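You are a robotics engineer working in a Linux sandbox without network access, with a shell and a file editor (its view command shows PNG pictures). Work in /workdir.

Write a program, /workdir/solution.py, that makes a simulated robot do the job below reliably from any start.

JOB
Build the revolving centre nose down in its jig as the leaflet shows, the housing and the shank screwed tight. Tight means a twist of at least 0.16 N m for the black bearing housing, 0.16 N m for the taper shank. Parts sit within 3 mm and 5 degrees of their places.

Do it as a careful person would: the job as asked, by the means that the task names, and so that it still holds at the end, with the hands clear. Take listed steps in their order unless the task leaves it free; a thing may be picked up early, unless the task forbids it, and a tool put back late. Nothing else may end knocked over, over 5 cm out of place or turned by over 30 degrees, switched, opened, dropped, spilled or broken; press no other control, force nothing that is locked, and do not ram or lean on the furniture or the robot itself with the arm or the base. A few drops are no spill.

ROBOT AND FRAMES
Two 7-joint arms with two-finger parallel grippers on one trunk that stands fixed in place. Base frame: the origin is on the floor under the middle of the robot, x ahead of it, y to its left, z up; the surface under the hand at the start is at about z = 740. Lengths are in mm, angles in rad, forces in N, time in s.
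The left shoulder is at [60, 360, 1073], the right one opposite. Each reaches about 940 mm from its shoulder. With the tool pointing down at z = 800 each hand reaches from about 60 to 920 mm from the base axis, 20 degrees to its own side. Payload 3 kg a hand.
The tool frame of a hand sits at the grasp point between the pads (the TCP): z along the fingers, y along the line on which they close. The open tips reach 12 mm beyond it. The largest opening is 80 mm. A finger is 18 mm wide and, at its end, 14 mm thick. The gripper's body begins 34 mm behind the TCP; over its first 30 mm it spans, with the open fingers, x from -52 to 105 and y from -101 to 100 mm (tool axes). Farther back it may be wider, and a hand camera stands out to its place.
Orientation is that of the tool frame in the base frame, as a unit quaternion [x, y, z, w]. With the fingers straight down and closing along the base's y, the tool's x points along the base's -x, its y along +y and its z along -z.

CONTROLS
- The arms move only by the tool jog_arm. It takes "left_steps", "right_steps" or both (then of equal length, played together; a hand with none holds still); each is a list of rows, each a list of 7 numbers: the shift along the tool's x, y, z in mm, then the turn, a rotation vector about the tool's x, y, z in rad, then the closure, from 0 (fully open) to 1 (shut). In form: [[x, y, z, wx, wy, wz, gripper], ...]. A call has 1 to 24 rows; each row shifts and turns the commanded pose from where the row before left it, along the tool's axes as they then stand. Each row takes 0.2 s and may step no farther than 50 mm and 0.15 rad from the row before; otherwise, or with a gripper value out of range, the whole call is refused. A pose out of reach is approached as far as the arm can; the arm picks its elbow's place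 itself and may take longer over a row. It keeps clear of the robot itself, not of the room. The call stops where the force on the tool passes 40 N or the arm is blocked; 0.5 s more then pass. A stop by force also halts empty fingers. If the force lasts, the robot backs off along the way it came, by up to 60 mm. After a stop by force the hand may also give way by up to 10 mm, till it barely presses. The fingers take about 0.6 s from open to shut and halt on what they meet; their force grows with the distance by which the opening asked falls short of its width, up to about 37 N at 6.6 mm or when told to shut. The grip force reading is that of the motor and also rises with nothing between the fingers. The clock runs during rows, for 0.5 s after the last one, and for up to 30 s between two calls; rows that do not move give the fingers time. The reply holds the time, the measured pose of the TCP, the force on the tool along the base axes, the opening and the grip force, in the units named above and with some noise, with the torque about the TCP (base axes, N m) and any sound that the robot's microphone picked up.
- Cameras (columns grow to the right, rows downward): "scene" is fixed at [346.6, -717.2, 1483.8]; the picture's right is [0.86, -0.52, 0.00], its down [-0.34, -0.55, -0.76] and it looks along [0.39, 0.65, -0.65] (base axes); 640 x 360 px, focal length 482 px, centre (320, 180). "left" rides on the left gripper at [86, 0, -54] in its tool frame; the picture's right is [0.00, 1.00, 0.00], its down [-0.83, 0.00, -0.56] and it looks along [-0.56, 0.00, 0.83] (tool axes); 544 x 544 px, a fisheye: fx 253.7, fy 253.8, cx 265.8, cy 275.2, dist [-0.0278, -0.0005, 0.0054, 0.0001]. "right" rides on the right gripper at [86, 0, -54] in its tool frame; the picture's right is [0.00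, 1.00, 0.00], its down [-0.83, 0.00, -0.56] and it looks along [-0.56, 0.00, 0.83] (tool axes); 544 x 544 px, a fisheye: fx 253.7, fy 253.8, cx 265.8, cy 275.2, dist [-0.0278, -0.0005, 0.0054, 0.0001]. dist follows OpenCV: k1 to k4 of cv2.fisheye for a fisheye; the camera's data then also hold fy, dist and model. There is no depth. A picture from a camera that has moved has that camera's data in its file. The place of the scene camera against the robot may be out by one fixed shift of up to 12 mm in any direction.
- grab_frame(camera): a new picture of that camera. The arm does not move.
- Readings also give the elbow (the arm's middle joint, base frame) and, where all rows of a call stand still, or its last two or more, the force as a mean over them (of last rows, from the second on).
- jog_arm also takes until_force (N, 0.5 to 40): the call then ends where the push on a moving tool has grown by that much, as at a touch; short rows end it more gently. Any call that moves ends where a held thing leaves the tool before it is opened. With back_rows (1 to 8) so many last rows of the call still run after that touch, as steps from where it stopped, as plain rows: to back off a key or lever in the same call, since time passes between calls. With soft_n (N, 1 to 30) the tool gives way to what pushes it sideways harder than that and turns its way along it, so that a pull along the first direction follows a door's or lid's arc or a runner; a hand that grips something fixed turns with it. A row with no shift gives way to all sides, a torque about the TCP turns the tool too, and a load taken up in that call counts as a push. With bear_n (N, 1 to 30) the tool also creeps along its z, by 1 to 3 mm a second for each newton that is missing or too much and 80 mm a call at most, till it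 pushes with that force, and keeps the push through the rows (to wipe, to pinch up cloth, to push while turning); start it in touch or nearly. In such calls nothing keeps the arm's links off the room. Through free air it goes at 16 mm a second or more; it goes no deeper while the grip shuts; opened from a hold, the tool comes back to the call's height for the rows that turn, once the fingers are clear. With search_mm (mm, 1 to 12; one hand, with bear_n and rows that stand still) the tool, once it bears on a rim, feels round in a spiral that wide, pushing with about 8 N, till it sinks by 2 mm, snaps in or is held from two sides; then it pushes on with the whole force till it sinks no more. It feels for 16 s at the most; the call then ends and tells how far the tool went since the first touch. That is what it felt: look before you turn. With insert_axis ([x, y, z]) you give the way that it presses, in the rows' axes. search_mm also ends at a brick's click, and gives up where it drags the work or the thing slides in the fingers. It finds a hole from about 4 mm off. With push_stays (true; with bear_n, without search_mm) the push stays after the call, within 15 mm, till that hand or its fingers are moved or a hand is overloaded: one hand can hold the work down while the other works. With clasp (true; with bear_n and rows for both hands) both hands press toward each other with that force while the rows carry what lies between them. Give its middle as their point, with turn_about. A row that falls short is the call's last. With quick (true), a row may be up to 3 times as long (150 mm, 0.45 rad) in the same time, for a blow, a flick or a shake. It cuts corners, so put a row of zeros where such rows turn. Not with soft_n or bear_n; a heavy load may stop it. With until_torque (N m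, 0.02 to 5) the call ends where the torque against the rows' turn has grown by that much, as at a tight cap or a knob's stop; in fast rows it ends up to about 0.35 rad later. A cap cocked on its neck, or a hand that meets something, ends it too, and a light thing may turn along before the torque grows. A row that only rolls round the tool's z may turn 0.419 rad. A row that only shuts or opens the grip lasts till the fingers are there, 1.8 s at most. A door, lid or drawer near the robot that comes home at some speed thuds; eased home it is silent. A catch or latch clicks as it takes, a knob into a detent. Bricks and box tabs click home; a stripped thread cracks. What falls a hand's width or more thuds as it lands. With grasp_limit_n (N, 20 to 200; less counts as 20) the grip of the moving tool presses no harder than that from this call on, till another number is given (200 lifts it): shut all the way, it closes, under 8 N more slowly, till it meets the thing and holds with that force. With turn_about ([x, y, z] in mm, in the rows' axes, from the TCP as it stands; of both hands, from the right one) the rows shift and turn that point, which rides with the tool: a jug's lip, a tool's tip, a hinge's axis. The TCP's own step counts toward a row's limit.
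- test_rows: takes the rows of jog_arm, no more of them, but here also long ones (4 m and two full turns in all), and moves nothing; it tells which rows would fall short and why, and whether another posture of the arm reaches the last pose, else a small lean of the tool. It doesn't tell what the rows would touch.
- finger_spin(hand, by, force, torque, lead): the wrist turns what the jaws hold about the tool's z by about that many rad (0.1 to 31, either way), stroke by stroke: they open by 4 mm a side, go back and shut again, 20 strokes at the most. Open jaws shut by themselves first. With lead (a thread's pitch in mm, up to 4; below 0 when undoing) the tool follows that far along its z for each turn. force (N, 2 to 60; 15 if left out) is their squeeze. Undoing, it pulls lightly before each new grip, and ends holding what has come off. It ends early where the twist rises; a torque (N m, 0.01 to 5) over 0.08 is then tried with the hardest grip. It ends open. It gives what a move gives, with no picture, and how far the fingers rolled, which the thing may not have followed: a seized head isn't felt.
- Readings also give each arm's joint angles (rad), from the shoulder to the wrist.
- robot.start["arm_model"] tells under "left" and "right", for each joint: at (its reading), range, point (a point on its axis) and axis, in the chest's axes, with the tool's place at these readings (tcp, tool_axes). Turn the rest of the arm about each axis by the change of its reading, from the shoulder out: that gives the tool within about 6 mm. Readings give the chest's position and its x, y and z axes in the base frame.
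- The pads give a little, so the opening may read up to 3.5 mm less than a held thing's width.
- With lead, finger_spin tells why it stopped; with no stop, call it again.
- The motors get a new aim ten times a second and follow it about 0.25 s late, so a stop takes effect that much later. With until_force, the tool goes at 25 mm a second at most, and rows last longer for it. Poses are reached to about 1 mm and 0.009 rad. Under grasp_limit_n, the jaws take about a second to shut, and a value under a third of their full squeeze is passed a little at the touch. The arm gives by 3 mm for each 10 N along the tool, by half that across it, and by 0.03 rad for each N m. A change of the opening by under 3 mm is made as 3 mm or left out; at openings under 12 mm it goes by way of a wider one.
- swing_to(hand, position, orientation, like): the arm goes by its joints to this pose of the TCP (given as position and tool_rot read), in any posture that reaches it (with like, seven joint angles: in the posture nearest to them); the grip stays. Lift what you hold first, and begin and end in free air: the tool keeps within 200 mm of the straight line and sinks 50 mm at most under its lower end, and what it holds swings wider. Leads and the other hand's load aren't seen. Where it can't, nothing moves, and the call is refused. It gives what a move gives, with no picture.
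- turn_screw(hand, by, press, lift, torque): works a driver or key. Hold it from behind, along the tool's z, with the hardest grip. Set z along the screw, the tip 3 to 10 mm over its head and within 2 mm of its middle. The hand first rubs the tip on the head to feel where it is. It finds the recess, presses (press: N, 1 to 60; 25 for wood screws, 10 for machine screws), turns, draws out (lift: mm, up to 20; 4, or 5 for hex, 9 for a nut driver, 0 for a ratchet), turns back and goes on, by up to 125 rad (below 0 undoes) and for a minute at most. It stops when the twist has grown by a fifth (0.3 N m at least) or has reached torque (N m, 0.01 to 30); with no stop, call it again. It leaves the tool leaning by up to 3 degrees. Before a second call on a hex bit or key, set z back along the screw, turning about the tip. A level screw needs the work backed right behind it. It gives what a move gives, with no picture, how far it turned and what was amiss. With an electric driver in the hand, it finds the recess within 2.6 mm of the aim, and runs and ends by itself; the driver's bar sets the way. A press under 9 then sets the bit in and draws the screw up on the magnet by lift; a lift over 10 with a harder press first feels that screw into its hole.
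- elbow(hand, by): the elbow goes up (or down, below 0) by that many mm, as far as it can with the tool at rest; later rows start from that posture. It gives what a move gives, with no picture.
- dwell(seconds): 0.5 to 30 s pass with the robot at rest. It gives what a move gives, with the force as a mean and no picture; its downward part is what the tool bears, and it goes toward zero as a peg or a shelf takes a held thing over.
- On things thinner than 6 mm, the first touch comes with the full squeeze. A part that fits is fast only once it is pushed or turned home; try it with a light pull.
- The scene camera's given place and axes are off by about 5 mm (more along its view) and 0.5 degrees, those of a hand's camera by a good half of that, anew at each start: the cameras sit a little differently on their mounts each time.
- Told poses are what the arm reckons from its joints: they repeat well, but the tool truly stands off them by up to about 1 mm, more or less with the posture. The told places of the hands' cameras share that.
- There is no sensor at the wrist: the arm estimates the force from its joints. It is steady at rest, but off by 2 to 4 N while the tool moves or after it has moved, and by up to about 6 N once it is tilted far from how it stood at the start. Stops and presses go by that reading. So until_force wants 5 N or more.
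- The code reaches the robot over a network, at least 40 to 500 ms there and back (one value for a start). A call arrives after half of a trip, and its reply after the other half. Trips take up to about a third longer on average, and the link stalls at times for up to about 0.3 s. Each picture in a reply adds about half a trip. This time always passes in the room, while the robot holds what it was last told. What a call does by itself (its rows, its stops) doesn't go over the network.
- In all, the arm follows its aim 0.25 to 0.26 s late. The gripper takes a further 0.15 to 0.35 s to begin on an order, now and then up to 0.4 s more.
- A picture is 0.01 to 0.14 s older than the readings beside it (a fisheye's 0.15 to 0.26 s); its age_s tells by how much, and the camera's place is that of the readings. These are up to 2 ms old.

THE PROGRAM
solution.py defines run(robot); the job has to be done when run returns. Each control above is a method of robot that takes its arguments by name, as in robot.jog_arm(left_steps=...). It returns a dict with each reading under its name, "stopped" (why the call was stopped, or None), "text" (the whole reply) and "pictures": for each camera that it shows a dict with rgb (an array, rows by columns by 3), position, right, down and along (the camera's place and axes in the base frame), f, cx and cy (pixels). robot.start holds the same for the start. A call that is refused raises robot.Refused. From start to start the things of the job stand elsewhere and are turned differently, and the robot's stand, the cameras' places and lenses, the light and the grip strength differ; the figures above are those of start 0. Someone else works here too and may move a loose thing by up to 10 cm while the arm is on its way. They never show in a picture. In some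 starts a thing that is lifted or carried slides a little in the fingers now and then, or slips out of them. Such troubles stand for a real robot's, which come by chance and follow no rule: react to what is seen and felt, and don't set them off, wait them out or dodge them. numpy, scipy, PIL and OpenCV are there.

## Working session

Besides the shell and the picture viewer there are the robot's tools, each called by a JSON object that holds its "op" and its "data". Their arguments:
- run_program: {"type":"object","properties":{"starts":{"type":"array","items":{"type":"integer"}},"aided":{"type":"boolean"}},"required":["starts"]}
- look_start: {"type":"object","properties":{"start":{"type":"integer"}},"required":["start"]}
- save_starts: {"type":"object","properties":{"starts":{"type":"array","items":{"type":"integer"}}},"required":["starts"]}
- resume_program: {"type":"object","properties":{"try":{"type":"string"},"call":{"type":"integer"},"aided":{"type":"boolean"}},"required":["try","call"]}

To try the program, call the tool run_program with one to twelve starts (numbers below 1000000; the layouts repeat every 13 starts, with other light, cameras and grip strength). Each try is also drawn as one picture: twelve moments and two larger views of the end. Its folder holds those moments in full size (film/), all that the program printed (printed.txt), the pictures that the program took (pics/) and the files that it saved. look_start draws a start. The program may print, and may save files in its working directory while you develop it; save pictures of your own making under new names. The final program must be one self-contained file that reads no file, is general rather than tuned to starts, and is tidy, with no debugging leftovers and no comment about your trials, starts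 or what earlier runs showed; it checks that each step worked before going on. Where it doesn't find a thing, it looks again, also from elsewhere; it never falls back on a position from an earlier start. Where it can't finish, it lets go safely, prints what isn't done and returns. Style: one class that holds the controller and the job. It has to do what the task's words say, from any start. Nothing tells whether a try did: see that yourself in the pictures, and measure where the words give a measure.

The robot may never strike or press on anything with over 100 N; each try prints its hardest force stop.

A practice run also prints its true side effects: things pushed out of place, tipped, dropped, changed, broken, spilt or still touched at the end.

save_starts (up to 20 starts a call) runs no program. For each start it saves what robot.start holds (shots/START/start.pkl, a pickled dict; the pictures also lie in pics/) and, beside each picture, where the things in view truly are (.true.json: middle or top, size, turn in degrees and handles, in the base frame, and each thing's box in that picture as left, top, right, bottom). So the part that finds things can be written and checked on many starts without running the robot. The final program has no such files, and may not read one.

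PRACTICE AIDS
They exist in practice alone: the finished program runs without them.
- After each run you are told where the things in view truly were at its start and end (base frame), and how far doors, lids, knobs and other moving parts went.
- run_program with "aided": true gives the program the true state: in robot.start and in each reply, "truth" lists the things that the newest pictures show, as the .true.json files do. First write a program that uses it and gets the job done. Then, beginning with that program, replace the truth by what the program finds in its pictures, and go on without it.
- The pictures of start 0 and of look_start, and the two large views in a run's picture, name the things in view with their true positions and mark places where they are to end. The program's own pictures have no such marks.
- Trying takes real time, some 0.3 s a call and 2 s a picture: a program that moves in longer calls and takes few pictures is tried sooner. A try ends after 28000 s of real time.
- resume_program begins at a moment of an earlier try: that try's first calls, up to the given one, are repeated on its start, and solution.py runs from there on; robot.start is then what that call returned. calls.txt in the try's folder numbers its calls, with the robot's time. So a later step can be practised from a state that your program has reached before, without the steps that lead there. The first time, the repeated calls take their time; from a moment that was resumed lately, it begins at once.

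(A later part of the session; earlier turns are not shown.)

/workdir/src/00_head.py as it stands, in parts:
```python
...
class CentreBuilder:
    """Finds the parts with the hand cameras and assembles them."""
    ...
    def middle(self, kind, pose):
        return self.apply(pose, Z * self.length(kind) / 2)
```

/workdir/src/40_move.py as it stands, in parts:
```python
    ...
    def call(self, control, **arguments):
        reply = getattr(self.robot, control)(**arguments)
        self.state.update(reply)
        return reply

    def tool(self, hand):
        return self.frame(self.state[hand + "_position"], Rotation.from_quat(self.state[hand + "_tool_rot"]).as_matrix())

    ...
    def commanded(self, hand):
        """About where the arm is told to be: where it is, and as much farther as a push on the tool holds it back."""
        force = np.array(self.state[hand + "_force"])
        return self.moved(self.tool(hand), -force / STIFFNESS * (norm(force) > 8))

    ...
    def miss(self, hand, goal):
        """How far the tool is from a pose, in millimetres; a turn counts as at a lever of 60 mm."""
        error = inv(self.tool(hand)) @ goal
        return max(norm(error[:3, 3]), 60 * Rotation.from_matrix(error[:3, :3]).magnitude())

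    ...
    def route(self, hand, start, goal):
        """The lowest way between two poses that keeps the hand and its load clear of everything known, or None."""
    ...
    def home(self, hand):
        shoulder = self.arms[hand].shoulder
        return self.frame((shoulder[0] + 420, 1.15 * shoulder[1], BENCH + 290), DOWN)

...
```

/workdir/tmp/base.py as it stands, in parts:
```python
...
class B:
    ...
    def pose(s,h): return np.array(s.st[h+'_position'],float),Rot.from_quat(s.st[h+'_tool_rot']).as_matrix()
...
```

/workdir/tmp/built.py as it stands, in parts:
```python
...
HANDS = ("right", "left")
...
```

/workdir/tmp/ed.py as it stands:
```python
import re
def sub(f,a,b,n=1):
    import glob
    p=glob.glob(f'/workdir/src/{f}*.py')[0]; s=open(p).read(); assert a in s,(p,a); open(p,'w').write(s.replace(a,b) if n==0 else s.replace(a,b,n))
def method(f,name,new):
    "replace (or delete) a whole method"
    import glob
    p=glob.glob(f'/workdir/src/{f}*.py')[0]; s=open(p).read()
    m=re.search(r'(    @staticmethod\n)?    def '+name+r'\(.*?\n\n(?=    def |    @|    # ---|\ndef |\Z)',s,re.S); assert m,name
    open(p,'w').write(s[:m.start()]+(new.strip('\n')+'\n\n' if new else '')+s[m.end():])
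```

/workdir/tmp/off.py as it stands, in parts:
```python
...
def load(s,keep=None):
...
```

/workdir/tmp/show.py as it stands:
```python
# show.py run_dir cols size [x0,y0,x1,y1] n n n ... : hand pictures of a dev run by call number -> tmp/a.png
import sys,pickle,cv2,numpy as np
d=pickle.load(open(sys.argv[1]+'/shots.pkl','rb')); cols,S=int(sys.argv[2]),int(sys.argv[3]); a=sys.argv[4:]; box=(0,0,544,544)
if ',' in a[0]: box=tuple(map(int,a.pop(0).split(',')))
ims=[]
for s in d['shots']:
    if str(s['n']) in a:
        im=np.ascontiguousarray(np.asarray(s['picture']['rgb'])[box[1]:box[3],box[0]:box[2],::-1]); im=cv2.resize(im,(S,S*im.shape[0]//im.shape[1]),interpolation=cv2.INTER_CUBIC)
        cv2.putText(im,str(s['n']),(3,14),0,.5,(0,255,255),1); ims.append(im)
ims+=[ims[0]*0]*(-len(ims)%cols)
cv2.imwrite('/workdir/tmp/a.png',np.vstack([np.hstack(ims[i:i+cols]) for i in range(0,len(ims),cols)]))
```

```bash
cd /workdir && cat > solution.py <<'E'
def run(robot):
    s=robot.start
    r=robot.swing_to(hand='left',position=s['left_position'],orientation=s['left_tool_rot'],like=[0.037, -0.223, 0.105, 2.332, 0.026, 1.031, 0.124]); print([l for l in r['text'].splitlines() if not l.startswith(('right','chest'))])
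    r=robot.jog_arm(left_steps=[[0,0,0,0,0,0,.6]]*3);  print(r['left_position'],r['left_joint angles'])
    print(r.keys())
E
sed -n '/state438/,/state460/p' runs/013_start1/log.txt | grep " L " | cut -c1-100; python3 tmp/show.py runs/013_start2 3 420 42 44 51; sed -n '/state39/,/state55/p' runs/013_start2/log.txt | grep -E " L |look" | cut -c1-100
```

```text
    440 L 17  t888 [480.0, 415.7, 1028.2] 0d F [0.2, -0.8, -1.7] gap 79.7 0.0  
    449 L 2  t901 [480.5, 415.1, 1028.2] 0d F [1.7, -0.3, -2.0] gap 79.7 0.1  
    451 L 15  t909 [770.1, 429.8, 940.6] 0d F [1.9, -1.6, -2.4] gap 79.7 0.0  
    453 L 10  t912 [770.5, 249.6, 940.2] 0d F [0.5, -2.2, -1.4] gap 79.7 0.1  
    455 L 9  t915 [770.3, 90.3, 939.1] 0d F [1.3, -0.6, 0.0] gap 79.7 0.0  
    458 L 19  t919 [770.3, 91.1, 964.4] 0d F [1.2, -2.8, 0.5] gap 79.7 0.0  
    459 L 18  t920 [769.9, 92.3, 973.4] 0d F [1.7, -1.2, -1.6] gap 79.7 0.0  
    460 L 18  t921 [770.7, 94.1, 982.6] 0d F [2.0, -2.8, -0.6] gap 79.7 0.0  
    41 L 24  t109 [696.7, -25.2, 801.7] 1d F [-0.5, 0.9, -0.3] gap 34.8 0.1  
    42 look left
    43 L 7  t111 [628.8, -3.6, 802.6] 1d F [-0.3, -1.5, -2.5] gap 34.8 0.1  
    44 look left
    46 L 5  t115 [629.9, -3.7, 803.5] 1d F [0.2, 0.0, -1.7] gap 34.8 0.1  
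    47 L 10 {'until_force': 8} t118 [629.7, -4.1, 757.2] 1d F [0.2, 0.7, 1.4] gap 34.8 0.1  
    48 L 2  t119 [629.4, -4.2, 756.9] 1d F [1.3, 1.0, 0.1] gap 25.4 32.1  
    49 L 4  t120 [629.8, -3.3, 802.1] 1d F [1.6, 0.5, -1.4] gap 25.4 32.0  
    50 L 21  t125 [632.5, 19.5, 777.0] 1d F [1.6, -0.5, -2.4] gap 25.4 31.4  
    51 look left
    52 L 2  t127 [632.9, 19.9, 768.6] 1d F [0.5, 1.5, -0.6] gap 25.4 31.8  
    53 L 5 {'until_force': 7} t128 [633.6, 20.4, 757.1] 1d F [2.0, 2.0, -1.8] gap 25.4 32.8 STOP row
    54 L 2  t130 [633.2, 21.1, 756.9] 1d F [1.7, 1.7, 0.5] gap 35.5 0.0  
    55 L 4  t131 [632.6, 21.1, 801.2] 1d F [0.8, 1.7, -0.2] gap 35.5 0.0  
```

{"op": "resume_program", "data": {"try": "013_start2", "call": 143}}

```text
start 2: the program ran to its end; ended at 333 s after 2 calls; force stops 0; side effects: none; picture: runs/015_start2/film.png
truly, at the start (base frame, mm): bronze nose ring middle [848.0, 385.0, 751.0], turned -170.0 degrees; pointed spindle middle [644.0, -8.0, 756.0], turned 74.0 degrees; large ball bearing middle [717.0, 394.0, 745.0], turned 30.0 degrees; bronze spacer middle [747.0, 119.0, 745.0], turned -85.0 degrees; black thrust washer middle [805.0, 290.0, 762.0], turned -90.0 degrees; ball cage middle [800.0, 199.0, 756.0], turned -84.0 degrees; black thrust washer middle [805.0, 150.0, 762.0], turned -90.0 degrees; small ball bearing middle [864.0, 241.0, 744.0], turned 98.0 degrees; black bearing housing middle [645.0, -138.0, 764.0], turned -108.0 degrees; taper shank middle [856.0, -126.0, 751.0], turned 111.0 degrees
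truly, at the end (base frame, mm): bronze nose ring middle [770.0, -10.0, 787.0], turned 90.0 degrees; pointed spindle middle [770.0, -10.0, 799.0], turned 72.0 degrees; large ball bearing middle [770.0, -10.0, 807.0], turned -6.0 degrees; bronze spacer middle [682.0, 140.0, 745.0], turned 125.0 degrees; black thrust washer middle [805.0, 290.0, 762.0], turned -90.0 degrees; ball cage middle [800.0, 199.0, 756.0], turned -84.0 degrees; black thrust washer middle [805.0, 150.0, 762.0], turned -90.0 degrees; small ball bearing middle [864.0, 241.0, 744.0], turned 98.0 degrees; black bearing housing middle [642.0, -137.0, 764.0], turned -152.0 degrees; taper shank middle [856.0, -126.0, 751.0], turned 111.0 degrees; leaflet middle [1040.0, -16.0, 873.0], turned -81.0 degrees
['t: 331.2', 'left_position: [750.7, 5.2, 962.5]', 'left_tool_rot: [0.576, 0.817, 0.021, -0.031]', 'left_force: [-0.9, 0.4, 0.8]', 'left_ft_torque: [-0.17, 0.01, -0.12]', 'left_finger_gap: 32.2', 'left_grip_force: 0.0', 'left_joint angles: [0.517, 0.972, -0.061, 0.834, 0.0, 1.391, -0.749]', 'left_elbow: [329.8, 213.1, 1183.1]']
[750.8, 5.3, 962.3] [0.517, 0.974, -0.061, 0.833, -0.002, 1.393, -0.749]
dict_keys(['stopped', 'text', 't', 'left_position', 'left_tool_rot', 'left_force', 'left_mean force', 'left_ft_torque', 'left_finger_gap', 'left_grip_force', 'left_joint angles', 'left_elbow', 'right_position', 'right_tool_rot', 'right_force', 'right_mean force', 'right_ft_torque', 'right_finger_gap', 'right_grip_force', 'right_joint angles', 'right_elbow', "left joints allow a turn about the tool's z of", 'chest position', 'chest axes', 'pictures'])
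```

View /workdir/tmp/a.png

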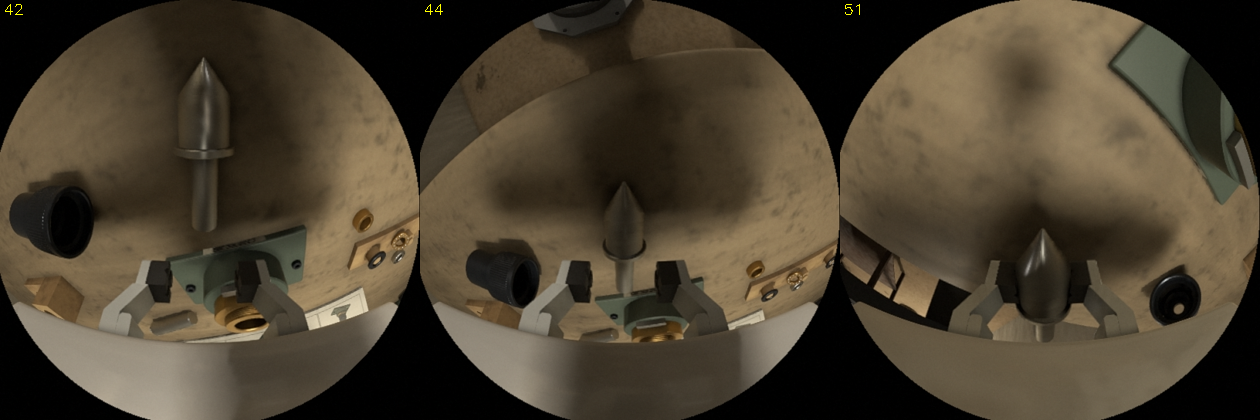

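```bash
cd /workdir
cd tmp && cat why.py; cat > e1.py <<'E'
from ed import *
method('40','measure_arm','''
    def measure_arm(self, hand):
        """The few measures of an arm that decide what it reaches."""
        model, posture = self.state["arm_model"][hand], self.state[hand + "_joint angles"]
        points, ahead = np.array(model["point"]), np.array(model["tool_axes"][2])
        upper, fore, wrist = points[3] - points[0], points[4] - points[3], model["tcp"] - points[4]
        rolls = np.sort(np.array(model["range"][6]) * np.sign(ahead @ model["axis"][6]))
        return SimpleNamespace(shoulder=self.state["chest position"] + points[0] @ np.array(self.state["chest axes"]),
                               span=norm(upper) + norm(fore), posture=list(posture),
                               straight=posture[3] - np.arccos(upper @ fore / norm(upper) / norm(fore)),
                               hand_length=wrist @ ahead, wrist_offset=norm(np.cross(wrist, ahead)),
                               mid_roll=rolls.mean(), roll_room=np.ptp(rolls) / 2)
''')
method('40','travel','''
    def unbend(self, hand):
        """Return the arm to an elbow-up posture, with the tool staying where it is."""
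        self.call("swing_to", hand=hand, position=self.state[hand + "_position"],
                  orientation=self.state[hand + "_tool_rot"], like=self.arms[hand].posture)

    def travel(self, hand, goal):
        """Bring the hand to a pose in free air, with the other one out of the way."""
        other = HANDS[hand == HANDS[0]]
        if self.miss(other, self.home(other)) > 30 and norm(goal - self.home(hand)) > 1:
            self.travel(other, self.home(other))
        for attempt in range(4):
            way = self.route(hand, self.tool(hand), goal)
            if way is None:
                raise RuntimeError(f"no clear way for the {hand} hand")
            stopped = self.follow(hand, way, rest=2)
            if stopped:
                raise RuntimeError(f"the {hand} hand was stopped on its way: {stopped}")
            if (self.state[hand + "_joint angles"][3] < self.arms[hand].straight - 0.05
                    or attempt and self.miss(hand, goal) > 4):
                self.unbend(hand)
            if self.miss(hand, goal) <= 4:
                return
        raise RuntimeError(f"the {hand} hand fell short of its goal")
''')
method('40','follow','''
    def follow(self, hand, poses, rest=0, **options):
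        """Jog through the poses, then stand still for some rows. Returns why it was stopped, or None."""
        start = self.commanded(hand)
        poses = poses + (poses[-1:] or [start]) * rest
        rows = self.rows(hand, start, poses)
        for first in range(0, len(rows), 24):
            if first and self.miss(hand, poses[first - 1]) > 8:
                break
            stopped = self.call("jog_arm", **{hand + "_steps": rows[first:first + 24]}, **options)["stopped"]
            if stopped:
                return stopped
        return None
''')
E
python3 e1.py; python3 - <<'E'
import os; os.environ['OMP_NUM_THREADS']='1'
import sys; sys.path.insert(0,'/workdir/tmp')
from off import *
st=pickle.load(open('/workdir/shots/5/start.pkl','rb')); v=CentreBuilder(SimpleNamespace(start=st)); print(v.arms)
for t in st['truth']: print(t['name'],t['centre'],t['yaw'],t['tilt'])
for t in pickle.load(open('/workdir/tmp/things5.pkl','rb')): print(t.kind,v.middle(t.kind,t.pose),t.pose[:3,2])
E
ls /workdir/shots/5/pics
```

```text
from off import *
import collections
for a in sys.argv[1:]:
    s,k=a.split(':'); k=k.replace('_',' ')
    st=pickle.load(open(f'/workdir/shots/{s}/start.pkl','rb')); v=CentreBuilder(SimpleNamespace(start=st)); v.things=pickle.load(open(f'things{s}.pkl','rb'))
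    while ORDER[v.done]!=k: v.add_to_work(v.thing(ORDER[v.done]))
    th=v.thing(k); print(a,v.middle(k,th.pose).round(),th.pose[:3,2]); rows=[]
    for g,w,c,*_ in v.grasps(th):
        for h in HANDS:
            if v.slack(h,g)>2:
                B=v.hand_boxes(w+6); worst=[]
                for t in v.things:
                    if t is th: continue
                    P=v.unapply(g,v.apply(t.pose,v.skins[t.kind])); d=np.maximum(B[:,None,0]-P,P-B[:,None,1]).max(-1).min(1); worst.append((round(d.min()),t.kind,int(d.argmin())))
                d=(B[4:]*g[2,:3]).min(1).sum(1)+g[2,3]-740; worst.append((round(d.min()),'bench',int(d.argmin())+4))
                rows.append((sorted(worst)[:2],h,int(w),round(float(v.slack(h,g))),g[:3,2].round(1).tolist(),g[:3,1].round(1).tolist()))
    print('  ',len(rows),*sorted(rows,reverse=True)[:2],sep='\n   ')
{'right': namespace(shoulder=array([  60.06, -359.92, 1073.  ]), span=np.float64(719.3898398865999), posture=[0.117, 0.056, 0.084, 2.023, -0.005, 1.063, 0.204], straight=np.float64(0.4668433432488168), hand_length=np.float64(206.98278), wrist_offset=np.float64(87.96124604980085), mid_roll=np.float64(-0.7854000000000001), roll_room=np.float64(2.86234)), 'left': namespace(shoulder=array([  60.34,  360.08, 1073.  ]), span=np.float64(719.3655628278191), posture=[0.281, 0.051, 0.077, 2.187, -0.005, 0.904, 0.36], straight=np.float64(0.46628631084600247), hand_length=np.float64(206.99177), wrist_offset=np.float64(87.96418395062847), mid_roll=np.float64(0.7854000000000001), roll_room=np.float64(2.86234))}
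000_left.json
000_left.png
000_left.true.json
000_right.json
000_right.png
000_right.true.json
000_scene.json
000_scene.png
000_scene.true.jsonTraceback (most recent call last):
  File "<stdin>", line 5, in <module>
KeyError: 'truth'
```

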